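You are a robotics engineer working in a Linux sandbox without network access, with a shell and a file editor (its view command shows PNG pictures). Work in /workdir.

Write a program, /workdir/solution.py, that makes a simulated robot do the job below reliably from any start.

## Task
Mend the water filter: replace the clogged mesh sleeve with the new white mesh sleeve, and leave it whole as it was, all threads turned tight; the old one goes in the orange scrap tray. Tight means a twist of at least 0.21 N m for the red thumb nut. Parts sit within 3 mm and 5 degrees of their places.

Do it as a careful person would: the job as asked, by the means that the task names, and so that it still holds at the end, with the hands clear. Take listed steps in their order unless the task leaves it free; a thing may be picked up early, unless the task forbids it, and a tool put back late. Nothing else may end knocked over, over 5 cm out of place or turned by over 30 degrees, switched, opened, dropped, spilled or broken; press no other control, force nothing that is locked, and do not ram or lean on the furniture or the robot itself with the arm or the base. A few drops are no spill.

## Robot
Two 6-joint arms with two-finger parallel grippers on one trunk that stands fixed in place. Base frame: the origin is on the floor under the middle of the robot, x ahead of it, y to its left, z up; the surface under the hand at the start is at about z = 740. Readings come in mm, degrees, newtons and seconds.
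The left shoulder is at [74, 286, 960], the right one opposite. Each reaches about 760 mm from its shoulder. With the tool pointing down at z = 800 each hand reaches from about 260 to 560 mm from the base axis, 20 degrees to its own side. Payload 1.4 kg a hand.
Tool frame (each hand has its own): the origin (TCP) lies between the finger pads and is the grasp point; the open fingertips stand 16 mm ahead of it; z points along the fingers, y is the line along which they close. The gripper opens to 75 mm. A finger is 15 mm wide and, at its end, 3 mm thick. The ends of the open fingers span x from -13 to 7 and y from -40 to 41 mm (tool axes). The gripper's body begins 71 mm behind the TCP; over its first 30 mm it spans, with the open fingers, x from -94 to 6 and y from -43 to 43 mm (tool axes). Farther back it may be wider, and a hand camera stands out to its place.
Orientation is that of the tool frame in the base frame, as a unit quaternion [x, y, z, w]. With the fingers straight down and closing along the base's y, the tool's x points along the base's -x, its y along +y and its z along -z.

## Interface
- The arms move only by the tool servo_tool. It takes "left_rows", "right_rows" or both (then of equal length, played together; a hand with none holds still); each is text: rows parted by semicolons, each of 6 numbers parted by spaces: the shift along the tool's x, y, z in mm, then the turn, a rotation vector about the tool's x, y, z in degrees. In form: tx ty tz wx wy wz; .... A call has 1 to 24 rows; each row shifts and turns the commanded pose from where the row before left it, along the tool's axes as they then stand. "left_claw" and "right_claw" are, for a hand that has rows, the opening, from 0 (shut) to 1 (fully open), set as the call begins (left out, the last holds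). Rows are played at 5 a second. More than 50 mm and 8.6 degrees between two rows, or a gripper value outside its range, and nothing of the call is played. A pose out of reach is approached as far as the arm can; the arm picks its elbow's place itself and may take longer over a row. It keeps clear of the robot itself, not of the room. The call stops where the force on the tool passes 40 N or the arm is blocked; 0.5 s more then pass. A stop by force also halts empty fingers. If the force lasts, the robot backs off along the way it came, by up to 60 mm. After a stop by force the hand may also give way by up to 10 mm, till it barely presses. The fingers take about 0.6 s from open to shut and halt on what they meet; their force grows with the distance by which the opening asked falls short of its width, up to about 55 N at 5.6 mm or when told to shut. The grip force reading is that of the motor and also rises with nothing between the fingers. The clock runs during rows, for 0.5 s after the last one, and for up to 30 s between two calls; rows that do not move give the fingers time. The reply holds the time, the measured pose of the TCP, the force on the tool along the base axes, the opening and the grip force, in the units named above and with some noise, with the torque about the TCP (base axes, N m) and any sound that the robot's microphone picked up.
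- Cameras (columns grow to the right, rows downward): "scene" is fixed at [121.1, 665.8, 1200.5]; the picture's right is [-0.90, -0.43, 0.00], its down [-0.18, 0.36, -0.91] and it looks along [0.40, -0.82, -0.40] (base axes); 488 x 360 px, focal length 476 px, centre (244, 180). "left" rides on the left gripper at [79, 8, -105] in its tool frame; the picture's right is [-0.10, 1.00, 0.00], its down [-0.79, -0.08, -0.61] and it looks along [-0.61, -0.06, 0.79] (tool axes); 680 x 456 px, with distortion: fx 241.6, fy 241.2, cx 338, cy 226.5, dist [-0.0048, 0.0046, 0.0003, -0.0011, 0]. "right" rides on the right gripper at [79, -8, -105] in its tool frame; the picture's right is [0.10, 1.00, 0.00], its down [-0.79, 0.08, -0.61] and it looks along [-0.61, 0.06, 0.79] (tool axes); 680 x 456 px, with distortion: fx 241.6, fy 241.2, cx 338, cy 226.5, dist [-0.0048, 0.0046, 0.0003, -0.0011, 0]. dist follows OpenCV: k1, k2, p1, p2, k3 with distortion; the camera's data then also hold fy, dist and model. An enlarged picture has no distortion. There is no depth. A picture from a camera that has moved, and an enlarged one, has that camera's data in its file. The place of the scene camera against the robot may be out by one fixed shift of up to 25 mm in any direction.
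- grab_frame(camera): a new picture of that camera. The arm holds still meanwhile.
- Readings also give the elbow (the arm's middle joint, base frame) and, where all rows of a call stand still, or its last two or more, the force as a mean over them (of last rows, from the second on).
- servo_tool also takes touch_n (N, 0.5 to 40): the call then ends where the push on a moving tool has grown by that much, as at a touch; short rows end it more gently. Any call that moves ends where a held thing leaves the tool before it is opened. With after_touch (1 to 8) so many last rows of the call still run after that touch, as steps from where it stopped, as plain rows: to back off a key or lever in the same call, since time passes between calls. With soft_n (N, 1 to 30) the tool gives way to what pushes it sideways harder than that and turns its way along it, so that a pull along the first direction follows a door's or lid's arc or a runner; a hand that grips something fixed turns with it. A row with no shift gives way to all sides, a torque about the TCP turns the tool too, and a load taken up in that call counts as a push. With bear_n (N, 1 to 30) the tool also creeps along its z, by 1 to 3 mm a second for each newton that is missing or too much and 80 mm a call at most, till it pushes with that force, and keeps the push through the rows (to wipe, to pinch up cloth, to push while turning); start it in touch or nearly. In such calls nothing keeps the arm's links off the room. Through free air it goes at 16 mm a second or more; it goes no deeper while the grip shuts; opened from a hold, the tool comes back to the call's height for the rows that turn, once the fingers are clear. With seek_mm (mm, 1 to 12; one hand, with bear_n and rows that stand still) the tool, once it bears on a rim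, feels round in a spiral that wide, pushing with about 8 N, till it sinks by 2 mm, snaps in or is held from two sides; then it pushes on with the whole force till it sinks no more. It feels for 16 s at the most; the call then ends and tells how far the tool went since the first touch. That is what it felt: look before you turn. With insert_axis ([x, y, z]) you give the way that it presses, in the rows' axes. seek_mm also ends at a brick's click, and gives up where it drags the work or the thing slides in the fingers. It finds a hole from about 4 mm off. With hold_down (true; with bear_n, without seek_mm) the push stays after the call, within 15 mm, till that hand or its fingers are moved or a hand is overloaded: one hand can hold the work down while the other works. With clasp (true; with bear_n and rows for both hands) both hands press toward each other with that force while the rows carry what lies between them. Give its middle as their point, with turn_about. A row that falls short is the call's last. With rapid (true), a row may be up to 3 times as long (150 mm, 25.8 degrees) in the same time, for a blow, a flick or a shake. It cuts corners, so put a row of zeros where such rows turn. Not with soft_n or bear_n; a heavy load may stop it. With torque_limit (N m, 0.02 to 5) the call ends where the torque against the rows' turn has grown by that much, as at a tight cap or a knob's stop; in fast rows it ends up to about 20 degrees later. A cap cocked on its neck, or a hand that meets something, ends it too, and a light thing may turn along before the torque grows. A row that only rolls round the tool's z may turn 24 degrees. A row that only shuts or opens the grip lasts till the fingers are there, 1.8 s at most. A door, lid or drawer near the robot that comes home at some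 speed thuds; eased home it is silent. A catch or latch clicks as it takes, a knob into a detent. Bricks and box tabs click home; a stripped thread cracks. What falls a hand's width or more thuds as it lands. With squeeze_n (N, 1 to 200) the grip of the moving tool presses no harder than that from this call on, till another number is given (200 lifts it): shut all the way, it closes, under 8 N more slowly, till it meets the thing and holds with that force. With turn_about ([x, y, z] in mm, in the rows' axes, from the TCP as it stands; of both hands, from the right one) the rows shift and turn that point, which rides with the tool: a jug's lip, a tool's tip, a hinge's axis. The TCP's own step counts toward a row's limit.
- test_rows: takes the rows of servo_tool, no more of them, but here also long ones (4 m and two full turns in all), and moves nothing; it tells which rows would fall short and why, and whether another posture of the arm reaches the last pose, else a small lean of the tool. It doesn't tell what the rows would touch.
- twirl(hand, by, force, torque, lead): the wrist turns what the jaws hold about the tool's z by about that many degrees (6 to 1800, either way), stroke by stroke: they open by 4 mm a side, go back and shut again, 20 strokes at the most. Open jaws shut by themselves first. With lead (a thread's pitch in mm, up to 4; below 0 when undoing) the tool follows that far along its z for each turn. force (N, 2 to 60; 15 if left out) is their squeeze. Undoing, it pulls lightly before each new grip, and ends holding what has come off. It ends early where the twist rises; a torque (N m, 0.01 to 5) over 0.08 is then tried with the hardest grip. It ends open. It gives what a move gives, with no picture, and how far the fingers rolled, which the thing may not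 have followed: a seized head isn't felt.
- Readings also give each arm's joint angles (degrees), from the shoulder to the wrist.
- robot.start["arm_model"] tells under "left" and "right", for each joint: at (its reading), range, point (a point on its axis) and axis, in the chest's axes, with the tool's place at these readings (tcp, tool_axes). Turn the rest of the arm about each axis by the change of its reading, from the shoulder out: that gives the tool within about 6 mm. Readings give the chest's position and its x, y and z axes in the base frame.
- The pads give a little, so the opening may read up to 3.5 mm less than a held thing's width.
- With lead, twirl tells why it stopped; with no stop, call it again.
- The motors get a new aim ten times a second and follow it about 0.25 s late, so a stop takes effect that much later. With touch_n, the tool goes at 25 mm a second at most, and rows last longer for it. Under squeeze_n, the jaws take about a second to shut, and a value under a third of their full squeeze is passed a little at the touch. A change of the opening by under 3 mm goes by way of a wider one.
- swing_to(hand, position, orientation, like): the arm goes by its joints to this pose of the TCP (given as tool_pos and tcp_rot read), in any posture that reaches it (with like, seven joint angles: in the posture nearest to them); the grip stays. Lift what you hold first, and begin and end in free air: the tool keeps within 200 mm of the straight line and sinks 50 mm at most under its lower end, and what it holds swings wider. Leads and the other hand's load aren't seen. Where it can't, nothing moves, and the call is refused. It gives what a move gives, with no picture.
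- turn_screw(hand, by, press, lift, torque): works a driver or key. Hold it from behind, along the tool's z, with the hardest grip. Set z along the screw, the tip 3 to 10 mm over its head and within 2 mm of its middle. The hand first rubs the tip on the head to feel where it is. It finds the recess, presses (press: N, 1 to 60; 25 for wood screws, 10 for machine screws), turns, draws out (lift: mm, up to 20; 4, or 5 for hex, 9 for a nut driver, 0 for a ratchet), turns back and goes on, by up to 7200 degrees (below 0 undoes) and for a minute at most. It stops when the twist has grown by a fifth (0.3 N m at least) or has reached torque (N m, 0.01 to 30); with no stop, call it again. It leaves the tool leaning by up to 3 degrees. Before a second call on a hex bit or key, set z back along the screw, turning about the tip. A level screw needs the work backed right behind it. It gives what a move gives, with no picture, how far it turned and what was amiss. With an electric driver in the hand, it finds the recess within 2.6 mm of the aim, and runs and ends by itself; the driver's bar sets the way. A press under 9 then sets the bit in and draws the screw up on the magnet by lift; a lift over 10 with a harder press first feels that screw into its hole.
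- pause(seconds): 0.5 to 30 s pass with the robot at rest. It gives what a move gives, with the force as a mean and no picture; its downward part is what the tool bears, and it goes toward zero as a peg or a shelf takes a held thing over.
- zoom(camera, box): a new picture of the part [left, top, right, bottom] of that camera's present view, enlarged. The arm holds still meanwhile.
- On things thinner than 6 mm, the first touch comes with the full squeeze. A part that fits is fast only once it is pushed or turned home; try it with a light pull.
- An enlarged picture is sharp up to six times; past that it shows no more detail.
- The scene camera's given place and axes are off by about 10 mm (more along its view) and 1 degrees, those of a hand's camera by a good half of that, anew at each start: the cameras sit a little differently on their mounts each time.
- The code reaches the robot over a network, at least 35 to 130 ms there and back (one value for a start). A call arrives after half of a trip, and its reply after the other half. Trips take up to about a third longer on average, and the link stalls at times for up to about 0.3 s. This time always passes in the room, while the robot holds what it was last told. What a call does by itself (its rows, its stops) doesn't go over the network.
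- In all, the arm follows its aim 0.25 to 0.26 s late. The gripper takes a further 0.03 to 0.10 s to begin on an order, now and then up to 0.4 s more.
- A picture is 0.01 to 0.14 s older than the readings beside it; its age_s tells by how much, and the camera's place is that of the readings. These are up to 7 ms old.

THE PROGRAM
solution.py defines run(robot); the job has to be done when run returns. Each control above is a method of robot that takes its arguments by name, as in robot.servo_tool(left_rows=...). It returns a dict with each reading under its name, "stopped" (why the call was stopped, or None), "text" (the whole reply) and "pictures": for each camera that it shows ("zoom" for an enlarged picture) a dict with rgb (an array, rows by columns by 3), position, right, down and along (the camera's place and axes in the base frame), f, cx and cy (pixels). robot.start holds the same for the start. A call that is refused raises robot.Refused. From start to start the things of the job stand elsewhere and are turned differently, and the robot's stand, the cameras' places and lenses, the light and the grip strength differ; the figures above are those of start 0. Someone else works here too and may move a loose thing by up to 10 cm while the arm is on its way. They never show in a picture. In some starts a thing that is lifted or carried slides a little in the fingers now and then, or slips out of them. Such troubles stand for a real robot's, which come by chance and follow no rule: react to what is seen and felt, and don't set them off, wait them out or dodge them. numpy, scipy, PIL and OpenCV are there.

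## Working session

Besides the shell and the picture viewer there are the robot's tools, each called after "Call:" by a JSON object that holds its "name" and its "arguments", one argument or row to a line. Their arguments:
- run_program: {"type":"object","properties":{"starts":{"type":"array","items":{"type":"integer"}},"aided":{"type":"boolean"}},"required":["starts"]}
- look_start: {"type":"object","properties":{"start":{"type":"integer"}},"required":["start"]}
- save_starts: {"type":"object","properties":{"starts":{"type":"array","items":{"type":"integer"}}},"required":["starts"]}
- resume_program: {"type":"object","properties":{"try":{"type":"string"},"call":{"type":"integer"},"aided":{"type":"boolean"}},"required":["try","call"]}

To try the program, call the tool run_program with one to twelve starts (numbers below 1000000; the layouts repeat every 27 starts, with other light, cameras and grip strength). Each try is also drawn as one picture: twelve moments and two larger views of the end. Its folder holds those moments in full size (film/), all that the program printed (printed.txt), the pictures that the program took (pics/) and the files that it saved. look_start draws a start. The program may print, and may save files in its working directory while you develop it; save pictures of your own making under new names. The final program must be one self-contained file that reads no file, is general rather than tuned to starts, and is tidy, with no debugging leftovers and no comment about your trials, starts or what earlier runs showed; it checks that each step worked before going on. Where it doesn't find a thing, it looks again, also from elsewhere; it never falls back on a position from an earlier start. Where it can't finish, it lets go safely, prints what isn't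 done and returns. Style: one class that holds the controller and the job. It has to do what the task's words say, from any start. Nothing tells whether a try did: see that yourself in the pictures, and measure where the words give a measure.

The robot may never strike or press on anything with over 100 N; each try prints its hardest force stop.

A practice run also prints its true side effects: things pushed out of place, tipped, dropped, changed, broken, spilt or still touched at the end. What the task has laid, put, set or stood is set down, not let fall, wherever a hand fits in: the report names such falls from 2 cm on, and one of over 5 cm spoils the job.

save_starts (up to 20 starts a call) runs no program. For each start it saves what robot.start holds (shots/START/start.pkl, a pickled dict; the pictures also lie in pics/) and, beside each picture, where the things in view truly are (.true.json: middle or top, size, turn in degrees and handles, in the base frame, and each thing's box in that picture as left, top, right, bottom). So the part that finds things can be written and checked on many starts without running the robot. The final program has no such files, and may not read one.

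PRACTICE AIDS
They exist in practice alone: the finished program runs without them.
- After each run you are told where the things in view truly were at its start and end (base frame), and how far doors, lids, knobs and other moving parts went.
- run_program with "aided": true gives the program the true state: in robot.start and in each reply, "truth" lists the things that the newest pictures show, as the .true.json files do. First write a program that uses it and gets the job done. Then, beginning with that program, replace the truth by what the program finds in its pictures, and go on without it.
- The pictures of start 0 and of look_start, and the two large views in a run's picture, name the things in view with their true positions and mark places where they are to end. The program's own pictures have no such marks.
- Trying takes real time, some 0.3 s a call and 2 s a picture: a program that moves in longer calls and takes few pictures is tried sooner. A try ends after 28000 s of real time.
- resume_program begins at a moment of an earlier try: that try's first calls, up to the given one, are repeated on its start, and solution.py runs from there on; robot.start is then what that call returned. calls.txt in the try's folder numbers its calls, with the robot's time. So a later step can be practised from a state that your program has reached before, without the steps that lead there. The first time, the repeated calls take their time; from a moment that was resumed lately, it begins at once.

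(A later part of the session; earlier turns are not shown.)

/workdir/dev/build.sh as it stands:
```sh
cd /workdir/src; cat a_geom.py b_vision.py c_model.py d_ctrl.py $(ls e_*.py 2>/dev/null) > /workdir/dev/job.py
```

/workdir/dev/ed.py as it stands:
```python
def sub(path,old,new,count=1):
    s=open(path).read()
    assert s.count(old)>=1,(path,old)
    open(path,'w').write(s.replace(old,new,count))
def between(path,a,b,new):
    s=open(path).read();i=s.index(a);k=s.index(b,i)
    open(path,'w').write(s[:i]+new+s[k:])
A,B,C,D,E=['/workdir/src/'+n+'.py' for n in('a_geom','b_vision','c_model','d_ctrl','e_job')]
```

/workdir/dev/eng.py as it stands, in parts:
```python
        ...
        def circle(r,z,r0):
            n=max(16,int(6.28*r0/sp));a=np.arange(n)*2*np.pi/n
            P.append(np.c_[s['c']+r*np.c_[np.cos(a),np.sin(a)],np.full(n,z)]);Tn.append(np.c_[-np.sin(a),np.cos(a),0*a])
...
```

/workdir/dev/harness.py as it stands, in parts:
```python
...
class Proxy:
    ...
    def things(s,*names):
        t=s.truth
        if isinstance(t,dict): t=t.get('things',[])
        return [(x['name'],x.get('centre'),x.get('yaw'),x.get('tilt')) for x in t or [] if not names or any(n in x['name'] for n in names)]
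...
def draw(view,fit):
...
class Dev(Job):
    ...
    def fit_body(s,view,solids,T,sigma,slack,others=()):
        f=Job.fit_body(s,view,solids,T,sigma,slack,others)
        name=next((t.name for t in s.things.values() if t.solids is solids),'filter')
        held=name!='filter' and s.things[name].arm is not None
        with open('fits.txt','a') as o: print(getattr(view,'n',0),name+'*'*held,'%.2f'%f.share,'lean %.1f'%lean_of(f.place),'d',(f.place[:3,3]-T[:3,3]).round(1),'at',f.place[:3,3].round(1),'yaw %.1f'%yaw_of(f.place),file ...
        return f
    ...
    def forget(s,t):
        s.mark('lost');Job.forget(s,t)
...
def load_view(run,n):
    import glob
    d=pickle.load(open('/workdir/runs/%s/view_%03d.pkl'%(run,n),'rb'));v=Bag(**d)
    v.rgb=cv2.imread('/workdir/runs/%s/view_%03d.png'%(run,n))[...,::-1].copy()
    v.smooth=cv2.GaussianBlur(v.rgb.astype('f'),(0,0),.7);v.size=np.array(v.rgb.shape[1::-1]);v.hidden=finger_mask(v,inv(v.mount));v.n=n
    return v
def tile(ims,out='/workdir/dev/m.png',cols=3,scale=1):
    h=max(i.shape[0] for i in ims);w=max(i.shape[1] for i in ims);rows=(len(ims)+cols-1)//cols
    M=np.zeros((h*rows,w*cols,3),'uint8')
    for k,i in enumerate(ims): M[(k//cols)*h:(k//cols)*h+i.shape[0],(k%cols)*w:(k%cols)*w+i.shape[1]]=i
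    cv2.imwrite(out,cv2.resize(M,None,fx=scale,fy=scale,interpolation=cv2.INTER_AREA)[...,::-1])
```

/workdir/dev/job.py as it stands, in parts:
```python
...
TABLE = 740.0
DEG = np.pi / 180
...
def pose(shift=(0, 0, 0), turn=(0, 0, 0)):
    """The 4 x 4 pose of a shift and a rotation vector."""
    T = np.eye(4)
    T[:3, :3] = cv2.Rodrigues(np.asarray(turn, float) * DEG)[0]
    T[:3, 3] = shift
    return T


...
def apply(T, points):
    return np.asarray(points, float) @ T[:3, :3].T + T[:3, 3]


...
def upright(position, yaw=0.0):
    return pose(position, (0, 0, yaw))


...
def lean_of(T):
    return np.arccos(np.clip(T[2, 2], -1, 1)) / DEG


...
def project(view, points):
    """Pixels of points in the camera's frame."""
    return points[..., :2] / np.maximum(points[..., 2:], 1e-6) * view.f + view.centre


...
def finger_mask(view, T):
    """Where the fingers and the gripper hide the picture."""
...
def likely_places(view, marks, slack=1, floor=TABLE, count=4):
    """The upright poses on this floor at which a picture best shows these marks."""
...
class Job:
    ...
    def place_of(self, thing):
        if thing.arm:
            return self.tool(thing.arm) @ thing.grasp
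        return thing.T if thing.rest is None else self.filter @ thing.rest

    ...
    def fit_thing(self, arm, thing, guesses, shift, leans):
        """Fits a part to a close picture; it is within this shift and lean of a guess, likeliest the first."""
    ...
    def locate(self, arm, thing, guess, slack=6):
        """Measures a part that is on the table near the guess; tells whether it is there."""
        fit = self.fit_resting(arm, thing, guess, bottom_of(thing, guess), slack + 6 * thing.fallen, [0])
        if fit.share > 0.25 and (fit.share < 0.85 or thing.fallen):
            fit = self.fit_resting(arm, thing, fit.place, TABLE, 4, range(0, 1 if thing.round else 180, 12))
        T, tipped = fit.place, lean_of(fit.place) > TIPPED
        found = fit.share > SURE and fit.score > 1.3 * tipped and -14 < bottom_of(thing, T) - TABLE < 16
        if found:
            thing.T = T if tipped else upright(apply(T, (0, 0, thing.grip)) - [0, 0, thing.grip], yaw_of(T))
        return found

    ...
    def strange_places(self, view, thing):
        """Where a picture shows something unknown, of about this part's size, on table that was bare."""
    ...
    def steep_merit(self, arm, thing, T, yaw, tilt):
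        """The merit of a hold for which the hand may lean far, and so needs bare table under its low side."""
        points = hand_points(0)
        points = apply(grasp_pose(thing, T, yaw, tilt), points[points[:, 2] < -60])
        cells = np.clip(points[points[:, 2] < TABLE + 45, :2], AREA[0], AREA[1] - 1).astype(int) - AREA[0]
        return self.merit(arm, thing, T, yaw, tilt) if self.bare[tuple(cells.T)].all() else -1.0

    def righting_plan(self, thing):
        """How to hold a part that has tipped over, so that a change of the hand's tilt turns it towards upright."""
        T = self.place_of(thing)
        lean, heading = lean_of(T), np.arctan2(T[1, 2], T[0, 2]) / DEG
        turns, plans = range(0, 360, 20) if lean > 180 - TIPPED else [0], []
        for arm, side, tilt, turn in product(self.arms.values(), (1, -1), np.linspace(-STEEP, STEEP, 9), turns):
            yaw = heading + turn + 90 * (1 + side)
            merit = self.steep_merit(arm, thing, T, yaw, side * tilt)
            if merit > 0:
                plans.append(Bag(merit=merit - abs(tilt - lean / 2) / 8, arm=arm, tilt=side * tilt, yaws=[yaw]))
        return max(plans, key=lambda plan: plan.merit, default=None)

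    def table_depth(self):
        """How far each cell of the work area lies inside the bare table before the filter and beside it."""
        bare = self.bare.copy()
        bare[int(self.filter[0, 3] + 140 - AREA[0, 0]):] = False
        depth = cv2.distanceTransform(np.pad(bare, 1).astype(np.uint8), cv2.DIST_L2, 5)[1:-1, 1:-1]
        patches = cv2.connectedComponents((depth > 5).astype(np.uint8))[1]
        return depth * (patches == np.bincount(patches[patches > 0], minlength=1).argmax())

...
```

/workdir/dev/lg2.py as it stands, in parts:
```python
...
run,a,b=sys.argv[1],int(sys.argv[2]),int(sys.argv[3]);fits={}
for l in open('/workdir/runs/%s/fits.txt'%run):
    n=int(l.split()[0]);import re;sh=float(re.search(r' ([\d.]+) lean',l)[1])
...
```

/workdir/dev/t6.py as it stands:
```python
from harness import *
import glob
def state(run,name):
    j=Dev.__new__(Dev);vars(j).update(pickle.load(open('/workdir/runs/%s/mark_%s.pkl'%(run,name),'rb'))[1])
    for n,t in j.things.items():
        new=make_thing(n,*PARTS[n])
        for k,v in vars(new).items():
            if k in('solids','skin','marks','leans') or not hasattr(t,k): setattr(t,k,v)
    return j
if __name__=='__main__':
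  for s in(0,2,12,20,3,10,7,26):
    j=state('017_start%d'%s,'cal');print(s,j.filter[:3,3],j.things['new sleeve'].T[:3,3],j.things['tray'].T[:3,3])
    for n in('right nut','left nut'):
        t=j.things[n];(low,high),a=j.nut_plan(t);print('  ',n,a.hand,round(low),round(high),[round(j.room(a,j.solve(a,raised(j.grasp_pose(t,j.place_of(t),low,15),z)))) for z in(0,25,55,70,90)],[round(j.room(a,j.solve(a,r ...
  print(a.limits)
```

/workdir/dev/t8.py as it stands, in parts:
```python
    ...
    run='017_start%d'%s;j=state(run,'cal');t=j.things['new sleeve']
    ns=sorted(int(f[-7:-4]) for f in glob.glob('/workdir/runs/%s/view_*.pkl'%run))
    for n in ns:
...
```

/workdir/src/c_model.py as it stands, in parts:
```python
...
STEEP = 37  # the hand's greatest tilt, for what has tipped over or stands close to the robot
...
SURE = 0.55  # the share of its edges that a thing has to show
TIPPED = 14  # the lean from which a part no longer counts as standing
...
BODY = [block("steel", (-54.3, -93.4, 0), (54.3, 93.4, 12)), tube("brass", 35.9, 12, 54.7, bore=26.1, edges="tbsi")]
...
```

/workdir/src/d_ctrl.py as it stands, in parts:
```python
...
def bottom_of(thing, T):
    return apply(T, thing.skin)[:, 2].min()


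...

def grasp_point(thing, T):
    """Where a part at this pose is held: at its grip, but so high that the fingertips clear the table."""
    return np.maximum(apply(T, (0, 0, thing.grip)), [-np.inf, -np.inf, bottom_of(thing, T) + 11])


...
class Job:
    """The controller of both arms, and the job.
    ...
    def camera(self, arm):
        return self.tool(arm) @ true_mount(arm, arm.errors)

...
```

```bash
cd /workdir; for s in 138 141 145; do echo == $s; cat runs/024_start$s/printed.txt | head -20; ls runs/024_start$s | grep -c view; ls runs/024_start$s | grep mark_ | tr '\n' ' '; echo; done; df -h . | tail -1
```

```text
== 138
#80 review 1 calls [] FAKED
#137 review 1 calls [] 
#158 review 1 calls [] FAKED
#180 review 5 calls [('new sleeve', array([256.,  41.]), array([242., -46.]))] 
#234 DROPPED new sleeve from 62
The new sleeve is not where it should be; looking for it.
The new sleeve is not where it should be; looking for it.
The new sleeve is not where it should be; looking for it.
The new sleeve is not where it should be; looking for it.
The new sleeve is not where it should be; looking for it.
The new sleeve is not where it should be; looking for it.
The new sleeve is not where it should be; looking for it.
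Stopped: the new sleeve would not go where it belongs.
Not done: put in the new sleeve, put in the strainer, put in the cover, tighten the left nut, tighten the right nut.
642
mark_cal.pkl mark_done.pkl mark_lost235.pkl mark_lost305.pkl mark_lost393.pkl mark_lost481.pkl mark_lost570.pkl mark_lost657.pkl mark_lost682.pkl mark_s0.pkl mark_s1.pkl mark_s2.pkl mark_s3.pkl mark_s4.pkl mark_s5.pkl 
== 141
#78 review 1 calls [] FAKED
#132 review 1 calls [] 
#154 review 1 calls [] FAKED
#177 review 2 calls [('new sleeve', array([ 230., -190.]), array([ 262., -212.]))] 
#227 DROPPED new sleeve from 26
The new sleeve is not where it should be; looking for it.
The new sleeve is not where it should be; looking for it.
The strainer is not where it should be; looking for it.
#316 DROPPED strainer from 41
The strainer is not where it should be; looking for it.
The strainer is not where it should be; looking for it.
Stopped: 'enough'.
Not done: put in the strainer, put in the cover, tighten the left nut, tighten the right nut.
624
mark_cal.pkl mark_done.pkl mark_lost228.pkl mark_lost248.pkl mark_lost291.pkl mark_lost317.pkl mark_lost349.pkl mark_s0.pkl mark_s1.pkl mark_s2.pkl mark_s3.pkl mark_s4.pkl mark_s5.pkl mark_s6.pkl 
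== 145
#82 review 1 calls [] FAKED
#133 review 1 calls [] 
#154 review 1 calls [] FAKED
#176 SLID strainer [-3.42  0.39  1.88] 0.5
#176 review 1 calls [] 
The new sleeve is not where it should be; looking for it.
#238 DROPPED new sleeve from 64
The new sleeve is not where it should be; looking for it.
The new sleeve is not where it should be; looking for it.
The new sleeve is not where it should be; looking for it.
The new sleeve is not where it should be; looking for it.
The new sleeve is not where it should be; looking for it.
The new sleeve is not where it should be; looking for it.
Stopped: the new sleeve would not go where it belongs.
Not done: put in the new sleeve, put in the strainer, put in the cover, tighten the left nut, tighten the right nut.
498
mark_cal.pkl mark_done.pkl mark_lost219.pkl mark_lost239.pkl mark_lost254.pkl mark_lost346.pkl mark_lost438.pkl mark_lost528.pkl mark_lost555.pkl mark_s0.pkl mark_s1.pkl mark_s2.pkl mark_s3.pkl mark_s4.pkl mark_s5.pkl 
/dev/vda        252G   11G   71G  14% /
```

```bash
cd /workdir; export OMP_NUM_THREADS=1; bash dev/build.sh; cd dev; timeout 500 python3 dry.py 0 4
```

```text
0 020_start19 F[385.  15.] yaw 0 S[ 272. -123.] ok rt 0.7 room -0.3 calls 212 new s:r-10 Nl15:220 Nr15:225
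1 020_start1 F[446.  44.] yaw -2 S[ 431. -123.] ok rt 0.6 room 2.8 calls 214 new s:l25 new s:r25 Nl15:220 Nr15:225
2 020_start5 F[ 437. -106.] yaw -0 S[577. -68.] ok rt 0.6 room 3.6 calls 208 old s:l25 new s:r35 new s:l25 Nr15:225 Nr15:225
3 020_start14 F[385.   8.] yaw -2 S[ 290. -226.] ok rt 0.8 room -2.5 calls 217 Nl15:220 Nr15:220
```

```bash
cd /workdir/dev; export OMP_NUM_THREADS=1; cat > t35.py <<'E'
from t6 import *
import re
def wides(run,lo,hi):
    out=[]
    for f in sorted(glob.glob('/workdir/runs/%s/view_*.pkl'%run)):
        n=int(re.findall(r'view_(\d+)',f)[0])
        if lo<=n<=hi and pickle.load(open(f,'rb'))['f']<260: out.append(n)
    return out
def true_of(v,name):
    t=v.truth
    if isinstance(t,dict): t=t.get('things',[])
    return [(x['name'],x.get('centre')) for x in t or []]
if __name__=='__main__':
  ims=[]
  for run,mark,name,lo,hi in (('024_start138','lost235','new sleeve',235,310),('024_start141','lost317','strainer',317,350),('024_start145','lost254','new sleeve',254,340),('036_start5250',None,'cover',0,0)):
    if mark is None:
        mark=sorted(glob.glob('/workdir/runs/%s/mark_lost*'%run))[0].split('mark_')[1][:-4];lo=int(mark[4:]);hi=lo+60
    j=state(run,mark);t=j.things[name];Job.forget(j,t);t.fallen=True
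    print(run,name,'last seen',t.last_seen)
    for n in wides(run,lo,hi)[:6]:
        v=load_view(run,n);h=v.hidden.copy()
        lp=likely_places(v,t.marks);sp=j.strange_places(v,t)
        print('  ',n,'cam',v.camera[:3,3].round(),'likely',[T[:2,3].round().tolist() for T in lp],'strange',[T[:2,3].round().tolist() for T in sp])
        im=v.rgb.copy()
        for T in sp: cv2.circle(im,tuple(project(v,apply(inv(v.camera),T[:3,3]+[0,0,t.width/2])).astype(int)),6,(255,0,255),2)
        for T in lp: cv2.circle(im,tuple(project(v,apply(inv(v.camera),T[:3,3]+[0,0,t.top])).astype(int)),6,(0,255,0),2)
        cv2.putText(im,str(n),(5,20),0,.7,(255,255,0),2);ims.append(im)
    while len(ims)%6: ims.append(np.zeros_like(ims[0]))
  tile([im for k,im in enumerate(ims) if k%6<4],cols=4,scale=.7)
E
python3 t35.py
```

```text
024_start138 new sleeve last seen [240.67 -44.69]
   241 cam [ 175.  -58. 1057.] likely [[359.0, 295.0]] strange [[273.0, -18.0], [254.0, 63.0]]
   246 cam [ 175.  -83. 1057.] likely [[361.0, 297.0]] strange [[274.0, -20.0], [259.0, 68.0]]
   251 cam [ 275.  -84. 1057.] likely [[362.0, 298.0], [536.0, 176.0]] strange [[286.0, -13.0]]
   258 cam [ 165.   56. 1046.] likely [[362.0, 299.0]] strange [[278.0, -17.0], [261.0, 65.0]]
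   263 cam [ 242.   58. 1023.] likely [[363.0, 301.0], [534.0, 187.0]] strange []
   270 cam [ 175. -243. 1057.] likely [[235.0, -63.0], [526.0, 163.0]] strange [[276.0, -31.0]]
024_start141 strainer last seen [259.58 166.56]
   323 cam [ 175.  172. 1057.] likely [[270.0, 131.0], [389.0, -38.0], [424.0, -71.0], [596.0, -169.0]] strange [[275.0, 131.0]]
   330 cam [ 171.  236. 1058.] likely [[268.0, 136.0], [389.0, -39.0], [580.0, -133.0], [595.0, -170.0]] strange [[272.0, 133.0], [453.0, -279.0]]
   339 cam [ 174.   77. 1057.] likely [[270.0, 123.0], [403.0, 222.0], [354.0, 192.0], [396.0, 289.0]] strange [[274.0, 126.0]]
024_start145 new sleeve last seen [374.3  -82.62]
   259 cam [ 253.  -90. 1070.] likely [[412.0, 167.0], [251.0, 99.0], [446.0, 369.0]] strange [[283.0, -43.0], [335.0, 308.0], [390.0, 306.0], [437.0, 306.0]]
   265 cam [ 269.  -79. 1072.] likely [[412.0, 166.0], [447.0, 371.0], [252.0, 100.0]] strange [[284.0, -42.0], [338.0, 309.0], [442.0, 307.0]]
   271 cam [ 168.  -78. 1072.] likely [[417.0, 169.0], [357.0, 374.0], [449.0, 376.0]] strange [[271.0, -47.0], [301.0, 308.0]]
   280 cam [ 340.  -77. 1050.] likely [[414.0, 163.0]] strange [[452.0, 309.0]]
   285 cam [ 269. -238. 1071.] likely [[412.0, 163.0]] strange [[281.0, -57.0], [447.0, 300.0], [256.0, 71.0]]
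   290 cam [ 245.   60. 1049.] likely [[417.0, 165.0], [360.0, 376.0], [452.0, 378.0]] strange [[302.0, -16.0]]
036_start5250 cover last seen [332.01  72.26]
   305 cam [ 211.   75. 1063.] likely [[469.0, 406.0], [511.0, 304.0], [423.0, 230.0], [477.0, 323.0]] strange []
   313 cam [ 169.   74. 1064.] likely [[517.0, 301.0], [498.0, 313.0], [480.0, 401.0], [423.0, 229.0]] strange []
   321 cam [ 268.   70. 1064.] likely [[486.0, 70.0], [474.0, 322.0], [425.0, 229.0], [459.0, 206.0]] strange []
   328 cam [ 160.  -70. 1052.] likely [[487.0, 70.0], [539.0, 95.0], [556.0, 136.0], [568.0, 91.0]] strange []
   337 cam [ 233.  -69. 1027.] likely [[536.0, 97.0], [487.0, 71.0], [535.0, 54.0], [455.0, 205.0]] strange []
   343 cam [ 344.   72. 1040.] likely [[486.0, 69.0], [513.0, 64.0], [458.0, 204.0], [452.0, 60.0]] strange []
```

View /workdir/dev/m.png

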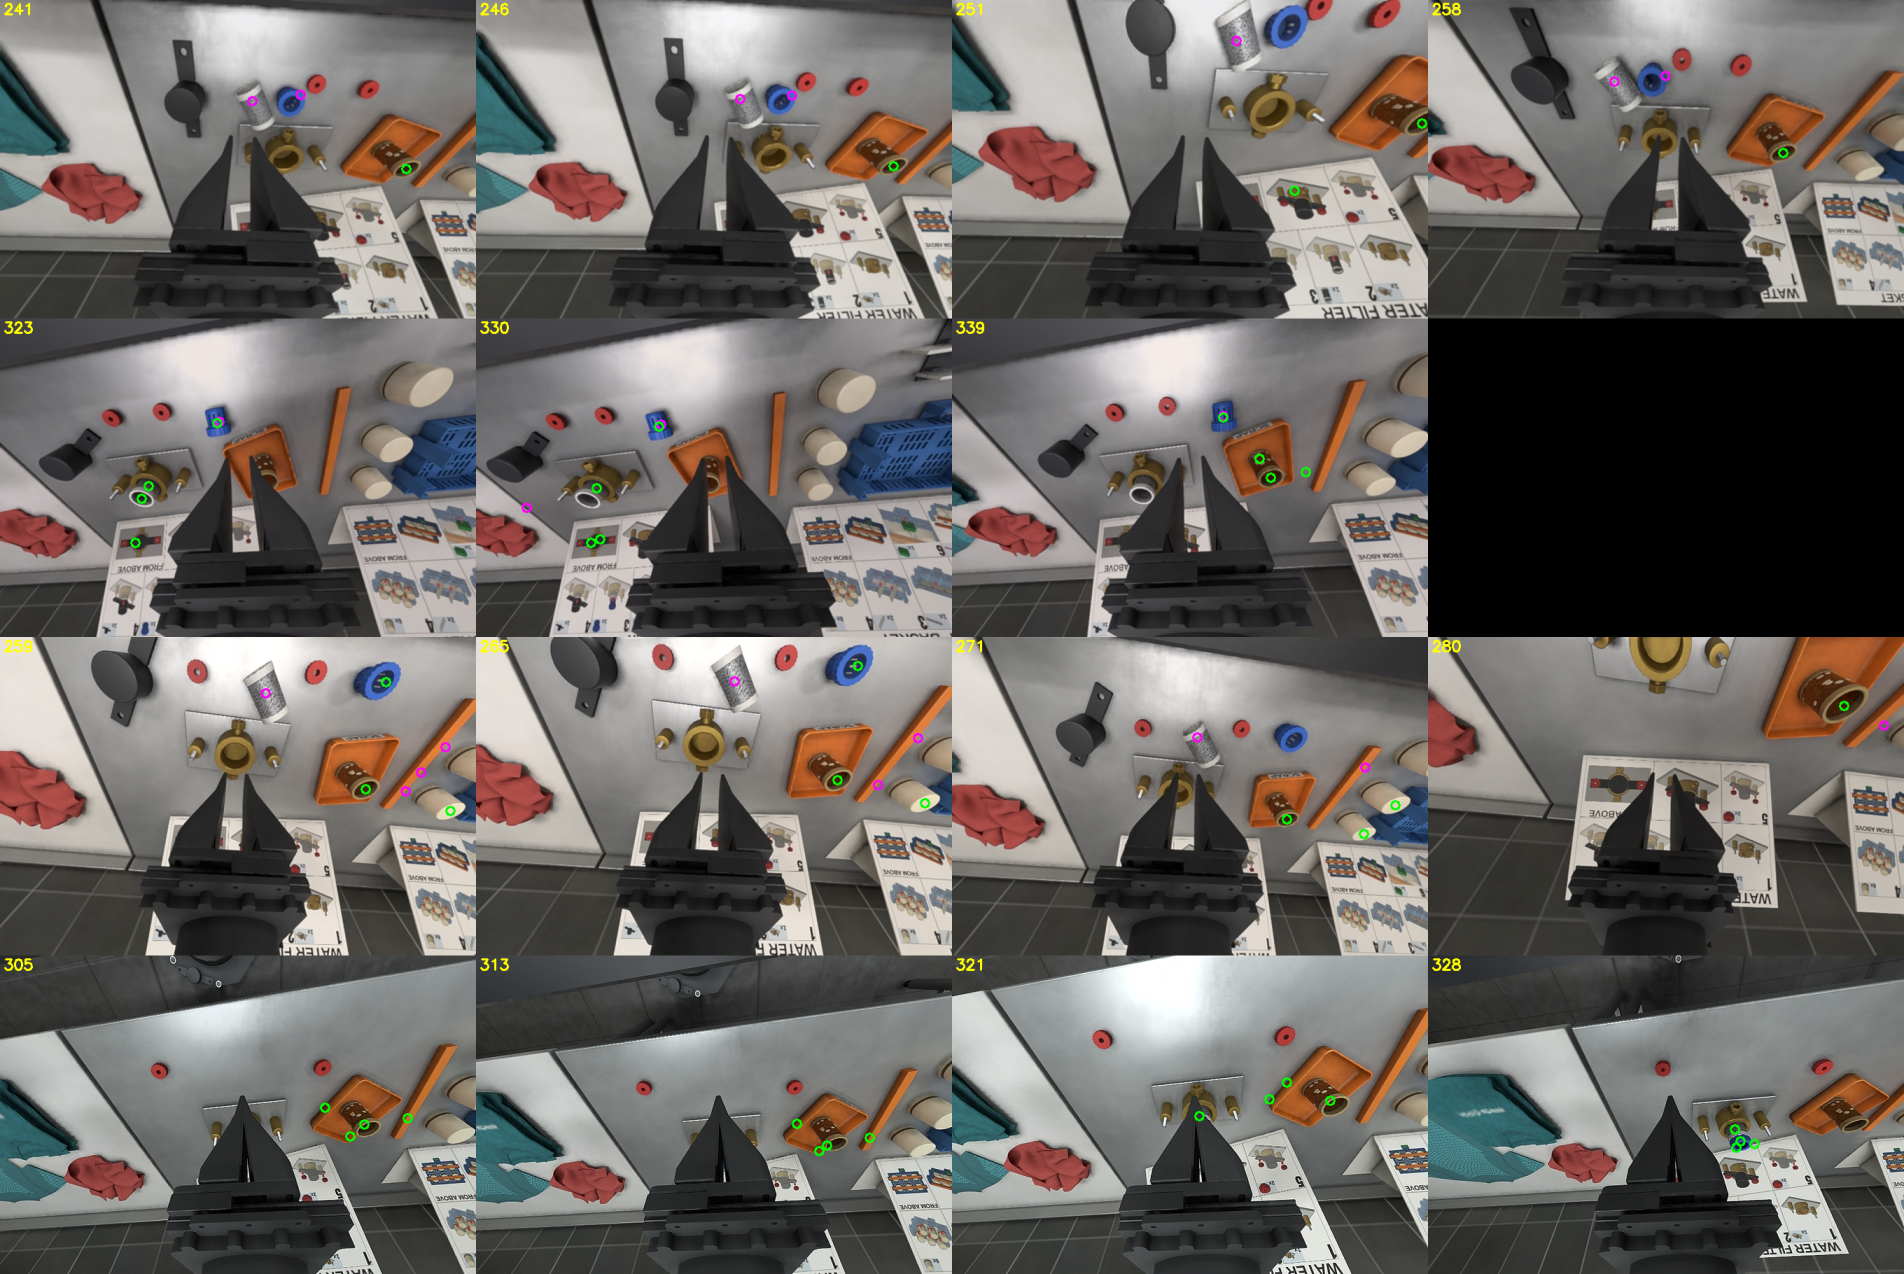

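```bash
cd /workdir/dev; export OMP_NUM_THREADS=1; cat > t36.py <<'E'
from t6 import *
ims=[]
def zoomed(v,points,margin):
    local=apply(inv(v.camera),points);px=np.clip(project(v,local),0,v.size);pad=margin*v.f/max(local[:,2].mean(),50)
    mid=(px.min(0)+px.max(0))/2;half=np.maximum(np.ptp(px,axis=0)/2+pad,v.size/11);half=np.minimum((half/v.size).max(),.5)*v.size
    mid=np.clip(mid,half,v.size-half);k=min(v.size[0]/2/half[0],2.2);lo=mid-v.size/2/k
    M=np.array([[k,0,-k*lo[0]],[0,k,-k*lo[1]]]);z=Bag(**vars(v))
    z.rgb=cv2.warpAffine(v.rgb,M,tuple(v.size),flags=cv2.INTER_CUBIC);z.smooth=cv2.GaussianBlur(z.rgb.astype('f'),(0,0),.7)
    z.f=v.f*k;z.centre=(v.centre-lo)*k;z.hidden=finger_mask(z,inv(z.mount));return z
def test(run,mark,n,name,xy):
    j=state(run,mark);v=load_view(run,n);j.filter=v.filter;t=j.things[name];Job.forget(j,t);t.fallen=True
    vs=[];j.look=lambda a,p,m:vs.append(zoomed(v,p,m)) or vs[-1]
    fits=[];best=[]
    def fb(*a):
        f=Job.fit_body(j,*a);fits.append(f);return f
    def ft(*a):
        f=Job.fit_thing(j,*a);best.append(f);return f
    j.fit_body=fb;j.fit_thing=ft
    t0=time.time();ok=j.locate(None,t,upright((*xy,TABLE)),10);f=best[-1]
    other=max((g for g in fits if lean_of(inv(g.place)@f.place)>25),key=lambda g:g.score)
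    print(run,n,name,ok,'%.2f %.2f'%(f.share,f.score),apply(f.place,(0,0,t.top/2)),'bottom %.1f lean %.0f head %.0f'%(bottom_of(t,f.place),lean_of(f.place),np.arctan2(f.place[1,2],f.place[0,2])/DEG),'| next %.2f lean %.0f bottom %.1f'%(other.score,lean_of(other.place),bottom_of(t,other.place)),'%.1fs'%(time.time()-t0),flush=True);ims.append(draw(vs[-1],f))
    if ok and lean_of(t.T)>TIPPED:
        for a in j.arms.values(): a.barred=[]
        p=j.righting_plan(t);print('    plan',p and (p.merit,p.arm.hand,p.tilt,p.yaws))
    return j,t,f
if __name__=='__main__':
    test('024_start138','lost235',241,'new sleeve',(273,-18));test('024_start138','lost235',251,'new sleeve',(286,-13))
    test('024_start141','lost317',323,'strainer',(275,131));test('024_start141','lost317',339,'strainer',(274,126))
    test('024_start145','lost254',259,'new sleeve',(283,-43));test('024_start145','lost254',271,'new sleeve',(271,-47))
    test('024_start145','lost254',259,'new sleeve',(390,306));test('024_start145','lost254',259,'new sleeve',(446,369));test('024_start138','lost235',251,'new sleeve',(536,176))
    tile(ims,cols=3,scale=.9)
E
python3 t36.py
```

```text
024_start138 241 new sleeve True 1.00 1.74 [280.48 -11.26 764.94] bottom 741.9 lean 90 head 34 | next 1.65 lean 92 bottom 734.0 1.7s
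    plan None
024_start138 251 new sleeve True 1.00 1.80 [282.98  -8.96 763.15] bottom 739.9 lean 89 head -146 | next 1.73 lean 90 bottom 742.5 1.7s
    plan (np.float64(-5.664709334582676), 'left', np.float64(9.25), [np.float64(-146.1606276831542)])
024_start141 323 strainer True 0.90 1.75 [275.93 125.89 754.35] bottom 733.4 lean 80 head 4 | next 0.78 lean 79 bottom 726.0 1.6s
    plan (np.float64(-3.7703592474470726), 'left', np.float64(-0.0), [np.float64(3.9869888710337538)])
024_start141 339 strainer True 0.89 1.74 [275.14 126.63 757.95] bottom 736.7 lean 80 head 4 | next 0.70 lean 80 bottom 755.2 1.5s
    plan (np.float64(-3.5643927669415088), 'left', np.float64(-0.0), [np.float64(4.032615574315012)])
024_start145 259 new sleeve True 1.00 1.89 [284.54 -40.37 763.4 ] bottom 740.2 lean 89 head -144 | next 1.72 lean 90 bottom 742.6 1.6s
    plan (np.float64(-5.355079164547357), 'right', np.float64(-9.25), [np.float64(35.53942457979028)])
024_start145 271 new sleeve True 1.00 1.72 [283.63 -38.88 767.79] bottom 744.9 lean 90 head 36 | next 1.68 lean 89 bottom 740.8 1.6s
    plan (np.float64(0.026934295851536394), 'left', np.float64(37.0), [np.float64(216.4902638916623)])
024_start145 259 new sleeve False 0.28 0.43 [394.57 301.92 760.17] bottom 735.0 lean 94 head -118 | next 0.43 lean 86 bottom 741.6 1.7s
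024_start145 259 new sleeve False 0.41 0.63 [450.71 377.65 779.44] bottom 744.2 lean 0 head 89 | next 0.64 lean 88 bottom 744.4 2.3s
024_start138 251 new sleeve True 0.58 1.01 [536.37 183.73 779.51] bottom 740.9 lean 10 head -81 | next 0.97 lean 90 bottom 744.0 1.8s
```

View /workdir/dev/m.png

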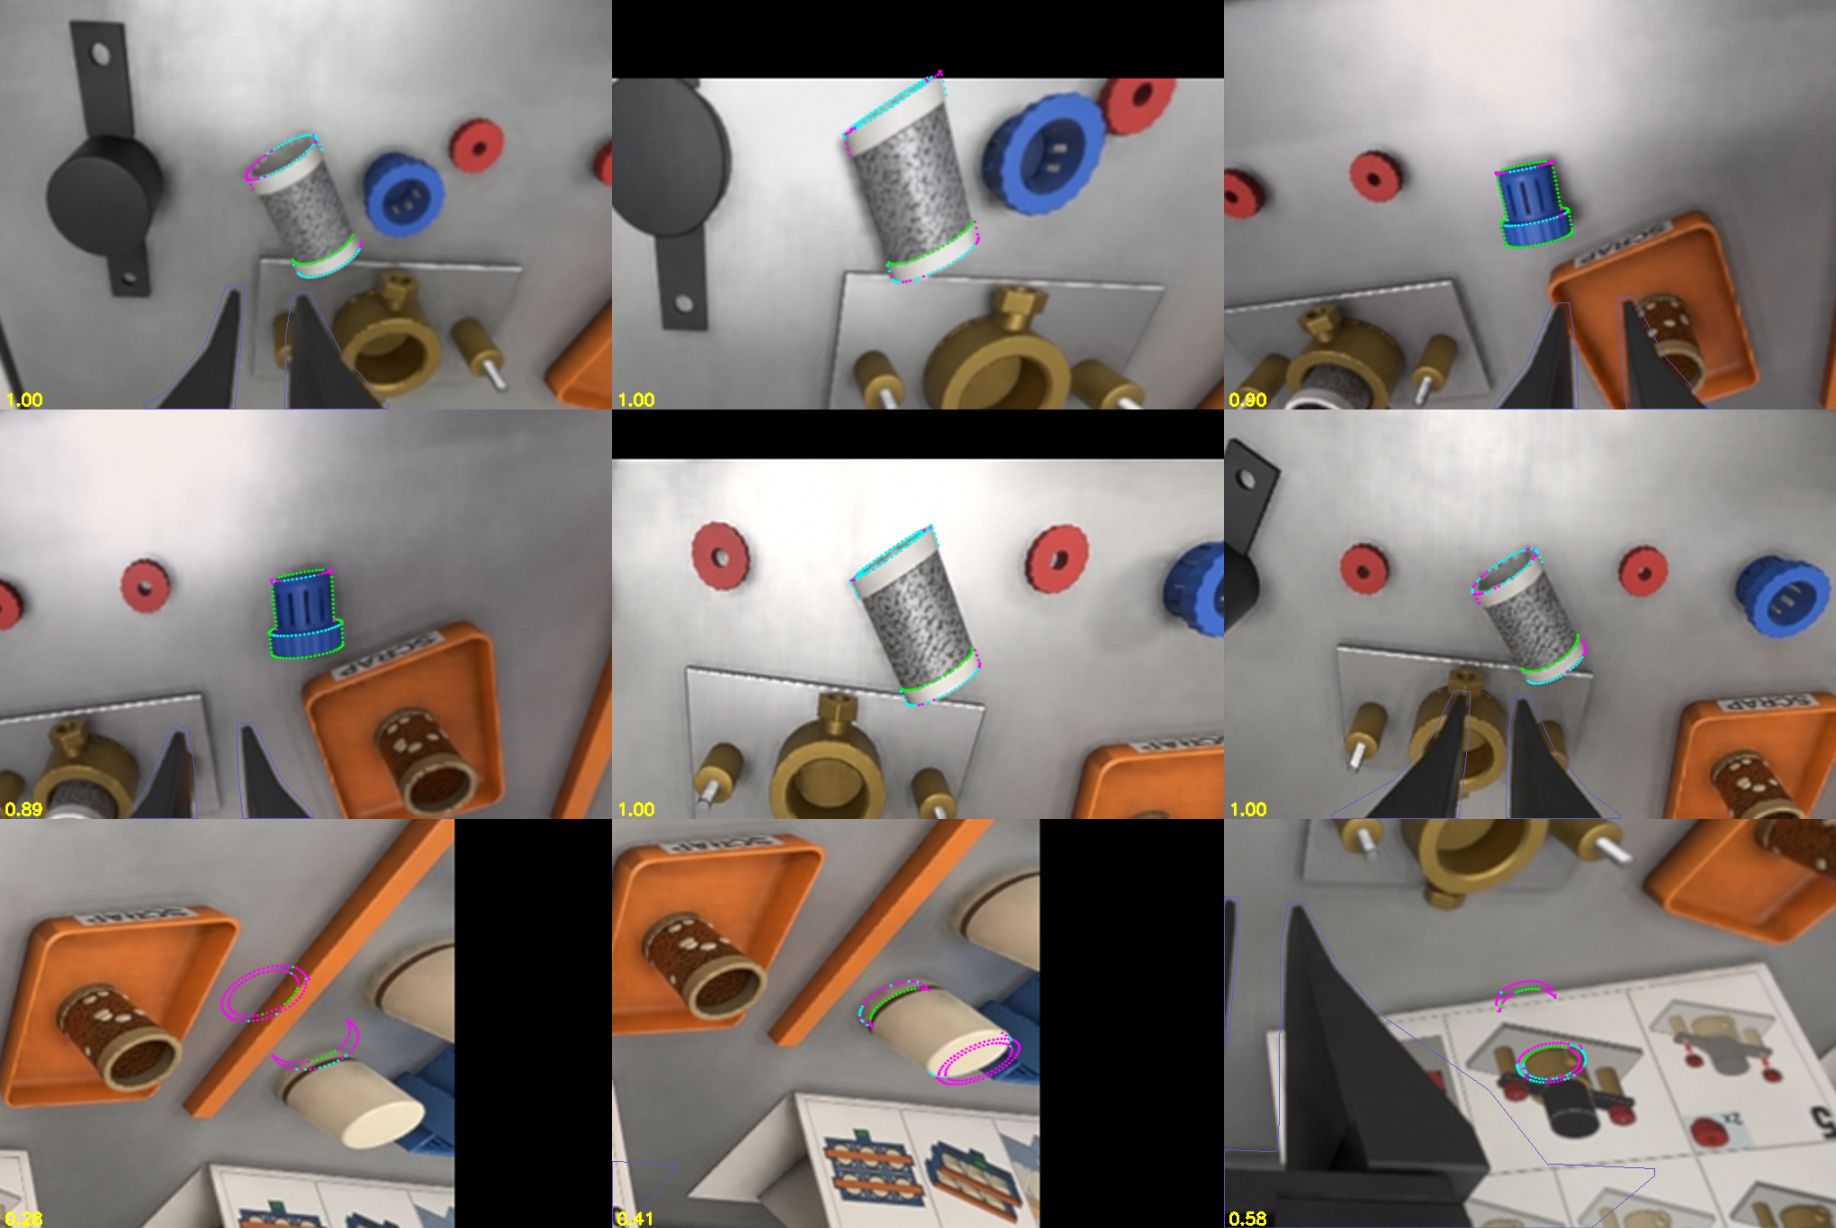

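```bash
cd /workdir; export OMP_NUM_THREADS=1; PYTHONPATH=dev python3 - <<'E'
from ed import *
sub(D,'''def grasp_point(thing, T):''','''def alike(thing, T):
    """The poses in which a part looks as in this one: a sleeve is the same either way up."""
    return [T, T @ pose((0, 0, thing.top), (180, 0, 0))] if "sleeve" in thing.name else [T]


def grasp_point(thing, T):''')
sub(E,'''        T, tipped = fit.place, lean_of(fit.place) > TIPPED
        found = fit.share > SURE and fit.score > 1.3 * tipped and -14 < bottom_of(thing, T) - TABLE < 16
''','''        T = max(alike(thing, fit.place), key=lambda T: T[:3, 2] @ guess[:3, 2])
        tipped = lean_of(T) > TIPPED
        found = fit.share > SURE and fit.score > 1.3 * (lean_of(T) > 6) and -14 < bottom_of(thing, T) - TABLE < 16
''')
s=open(E).read()
a=s.index('        T = self.place_of(thing)\n        lean, heading = lean_of(T)');b=s.index('    def table_depth')
s=s[:a]+'''        plans, tilts = [], np.linspace(-STEEP, STEEP, 9)
        for T, arm, side, tilt in product(alike(thing, self.place_of(thing)), self.arms.values(), (1, -1), tilts):
            for turn in range(0, 360, 20) if lean_of(T) > 180 - TIPPED else [0]:
                yaw = np.arctan2(T[1, 2], T[0, 2]) / DEG + turn + 90 * (1 + side)
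                merit = self.steep_merit(arm, thing, T, yaw, side * tilt)
                if merit > 0:
                    cost = abs(tilt - lean_of(T) / 2) / 8
                    plans.append(Bag(merit=merit - cost, arm=arm, tilt=side * tilt, yaws=[yaw], T=T))
        plan = max(plans, key=lambda plan: plan.merit, default=None)
        if plan:
            thing.rest, thing.T = None, plan.T
        return plan

'''+s[b:]
open(E,'w').write(s)
E
bash dev/build.sh; cd dev; cat > t37.py <<'E'
# regression: refit the normal views with the new model, compare with the logged best share
from t6 import *
import re,collections,sys
res=collections.defaultdict(list)
for run in sorted(glob.glob('/workdir/runs/03[35]_start*'))[int(sys.argv[1])::2]:
    run=run.split('/')[-1];j=state(run,'cal');best={}
    for l in open('/workdir/runs/%s/fits.txt'%run):
        m=re.match(r'(\d+) ([a-z ]+)(\*?) ([\d.]+) lean ([\d.]+) d \[(.*?)\] at \[(.*?)\] yaw (.*)',l)
        n,name,held,sh=int(m[1]),m[2],m[3],float(m[4]);at=np.array(m[7].split(),float);d=np.array(m[6].split(),float)
        if name in('filter','cover') or sh<.55: continue
        if sh>best.get((n,name),(0,))[0]: best[n,name]=(sh,held,at,d,float(m[5]))
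    for (n,name),(sh,held,at,d,lean) in best.items():
        if not held and at[2]>750: continue
        v=load_view(run,n);t=j.things[name]
        f=Job.fit_body(j,v,t.solids,upright(at-d*(np.linalg.norm(d)<6)),[3,3,4,2,2,.01] if held else [6,6,6,.7,.7,.01],7 if held else 10,[(BODY,v.filter)])
        res[name.replace('left ','').replace('right ','')+held].append([sh,f.share,f.score,*(f.place[:3,3]-at),lean,lean_of(f.place)])
for k,r in sorted(res.items()):
    r=np.array(r);print('%-12s'%k,len(r),'old',np.percentile(r[:,0],[0,5,50]),'new',np.percentile(r[:,1],[0,5,50]),'score',np.percentile(r[:,2],[0,5,50]),'d',r[:,3:6].mean(0),np.percentile(np.linalg.norm(r[:,3:5],axis=1),[50,95,100]),'lean',np.percentile(r[:,6],[50,95,100]),np.percentile(r[:,7],[50,95,100]))
E
(python3 t37.py 0 > d0.txt & python3 t37.py 1 > d1.txt; wait); cat d0.txt d1.txt
```

```text
new sleeve   36 old [0.95 0.96 1.  ] new [0.93 0.96 0.99] score [1.76 1.78 1.88] d [ 0.01 -0.   -0.05] [0.04 0.14 0.2 ] lean [0.45 0.8  1.  ] [0.43 0.81 0.99]
new sleeve*  42 old [0.91 0.93 0.99] new [0.7  0.91 0.99] score [1.31 1.6  1.8 ] d [-0.04 -0.05  0.07] [0.04 0.26 1.4 ] lean [0.4  1.49 2.2 ] [0.41 1.22 1.47]
nut          99 old [0.61 0.64 0.86] new [0.61 0.62 0.85] score [1.03 1.05 1.64] d [-0.07 -0.05  0.22] [0.14 0.8  1.55] lean [0.1 0.3 0.4] [0.16 0.32 0.39]
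nut*         65 old [0.81 0.88 0.94] new [0.78 0.86 0.92] score [1.52 1.61 1.7 ] d [-0.68 -0.31  0.52] [0.84 2.04 2.83] lean [0.5  1.18 1.4 ] [0.49 0.98 1.33]
old sleeve   12 old [0.88 0.89 0.94] new [0.17 0.24 0.39] score [0.35 0.48 0.74] d [ 2.5  -0.51  5.31] [2.68 4.41 5.77] lean [0.25 0.4  0.4 ] [0.52 0.84 0.87]
old sleeve*  24 old [0.77 0.78 0.88] new [0.62 0.65 0.77] score [1.25 1.27 1.48] d [-0.04  0.02  0.03] [0.07 0.15 0.16] lean [0.3  0.58 0.6 ] [0.33 0.61 0.65]
strainer     74 old [0.55 0.61 0.72] new [0.47 0.54 0.6 ] score [0.91 0.96 1.18] d [ 0.25 -0.82 -0.7 ] [1.27 2.52 3.79] lean [0.4 0.6 0.7] [0.26 0.87 1.22]
strainer*    75 old [0.57 0.73 0.84] new [0.55 0.6  0.71] score [1.07 1.13 1.3 ] d [ 1.75 -1.33 -1.64] [3.35 4.67 5.  ] lean [0.4 1.  2.2] [1.18 2.17 2.61]
new sleeve   37 old [0.91 0.95 1.  ] new [0.91 0.95 1.  ] score [1.75 1.79 1.88] d [-0.01  0.01 -0.  ] [0.05 0.18 0.27] lean [0.3  0.72 0.8 ] [0.34 0.69 0.79]
new sleeve*  41 old [0.9  0.94 1.  ] new [0.65 0.9  1.  ] score [1.21 1.6  1.81] d [-0.02  0.02 -0.  ] [0.04 0.23 1.21] lean [0.5 1.4 2.1] [0.51 1.08 2.08]
nut          94 old [0.81 0.82 0.87] new [0.78 0.81 0.86] score [1.51 1.56 1.65] d [-0.    0.02  0.12] [0.13 0.63 0.81] lean [0.2 0.3 0.4] [0.17 0.32 0.45]
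nut*         66 old [0.85 0.88 0.95] new [0.85 0.87 0.92] score [1.61 1.65 1.73] d [-0.46 -0.2   0.37] [0.35 1.82 2.19] lean [0.4  1.18 1.5 ] [0.48 1.08 1.18]
old sleeve   11 old [0.85 0.85 0.91] new [0.2  0.28 0.39] score [0.45 0.57 0.82] d [ 1.77 -0.27  2.66] [2.87 3.88 4.28] lean [0.3  0.55 0.7 ] [0.39 0.86 0.91]
old sleeve*  26 old [0.76 0.76 0.9 ] new [0.63 0.64 0.76] score [1.14 1.23 1.43] d [-0.03  0.01 -0.  ] [0.07 0.32 0.36] lean [0.5  0.97 1.2 ] [0.48 1.08 1.16]
strainer     74 old [0.65 0.67 0.72] new [0.51 0.53 0.6 ] score [0.9  1.04 1.18] d [ 0.48  0.37 -0.96] [1.17 2.28 3.51] lean [0.4 0.5 0.7] [0.28 0.9  1.12]
strainer*    69 old [0.73 0.75 0.86] new [0.57 0.59 0.67] score [1.07 1.13 1.27] d [ 2.02  0.49 -1.51] [3.27 4.16 5.46] lean [0.4 0.8 1.4] [1.21 1.99 2.17]
```

```bash
cd /workdir; export OMP_NUM_THREADS=1; diff src_v9/c_model.py src/c_model.py; cd dev; cat > t38.py <<'E'
from t6 import *
import re
ims=[]
for run in ('033_start207','035_start5233'):
    j=state(run,'cal');best={}
    for l in open('/workdir/runs/%s/fits.txt'%run):
        m=re.match(r'(\d+) ([a-z ]+)(\*?) ([\d.]+) lean ([\d.]+) d \[(.*?)\] at \[(.*?)\] yaw (.*)',l)
        n,name,held,sh=int(m[1]),m[2],m[3],float(m[4]);at=np.array(m[7].split(),float);d=np.array(m[6].split(),float)
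        if name in('filter','cover') or sh<.55: continue
        if sh>best.get((n,name),(0,))[0]: best[n,name]=(sh,held,at,d,float(m[5]))
    done=set()
    for (n,name),(sh,held,at,d,lean) in list(best.items())[::-1]:
        if not held and at[2]>750 or name+held in done or name+held not in('strainer','strainer*','left nut*'): continue
        done.add(name+held)
        v=load_view(run,n);t=j.things[name]
        f=Job.fit_body(j,v,t.solids,upright(at),[3,3,4,2,2,.01] if held else [6,6,6,.7,.7,.01],7 if held else 10,[(BODY,v.filter)])
        print(n,name+held,f.share,f.place[:3,3]-at);ims.append(draw(v,f))
tile(ims,cols=3,scale=1)
E
python3 t38.py
```

```text
29c29
< STEEP_TILT = -37  # only to fetch what stands close to the robot
---
> STEEP = 37  # the hand's greatest tilt, for what has tipped over or stands close to the robot
33a34
> TIPPED = 14  # the lean from which a part no longer counts as standing
59c60
<                 width=45.8, top=72, grip=62, depth=2, gates=[39], play=2.2)
---
>                 width=45.8, top=72, grip=62, depth=2, gates=[39], play=2.2, leans=[90])
64,65c65,67
< OLD_SLEEVE = sleeve("tan", "tan", "grime", "bs")
< NEW_SLEEVE = sleeve("white", "steel", "mesh", "b")
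---
> # After a fall it may come to rest at one of the leans.
> OLD_SLEEVE = sleeve("tan", "tan", "grime", "tbs")
> NEW_SLEEVE = sleeve("white", "steel", "mesh", "tb")
68,69c70,71
<              width=58.8, top=53, grip=34, depth=2, gates=[47, 27], play=2.5)
< NUT = dict(solids=[tube("red", 14.77, 6.7, 17.6, bore=3.9, edges="tbsi"), tube("red", 7, 0, 6.7, edges="")],
---
>              width=58.8, top=53, grip=34, depth=2, gates=[47, 27], play=2.5, leans=[90])
> NUT = dict(solids=[tube("red", 14.77, 6.7, 17.6, bore=3.9, edges="tbsi"), tube("red", 8.8, 0.3, 6.7)],
71c73
<            width=29.3, top=18, grip=13, depth=9, gates=[18], play=2.5)
---
>            width=29.3, top=18, grip=13, depth=9, gates=[18], play=2.5, leans=[28, 52, 90, 140, 180])
73c75
<                         tube("blue", 17.6, 0, 30.2, bore=14, edges="")],
---
>                         tube("blue", 17.6, 0, 30.2, bore=14, edges="bs")],
75c77
<                 width=44.5, top=44, grip=39, depth=12, gates=[30], play=2.2)
---
>                 width=44.5, top=44, grip=39, depth=12, gates=[30], play=2.2, leans=[81, 180])
279 strainer* 0.6143790849673203 [ 0.12 -0.13 -0.14]
266 strainer 0.628140703517588 [-0.33 -1.74 -1.37]
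292 strainer* 0.7625 [ 2.53 -2.1  -1.78]
272 strainer 0.6467661691542289 [ 0.81 -1.47 -1.2 ]
```

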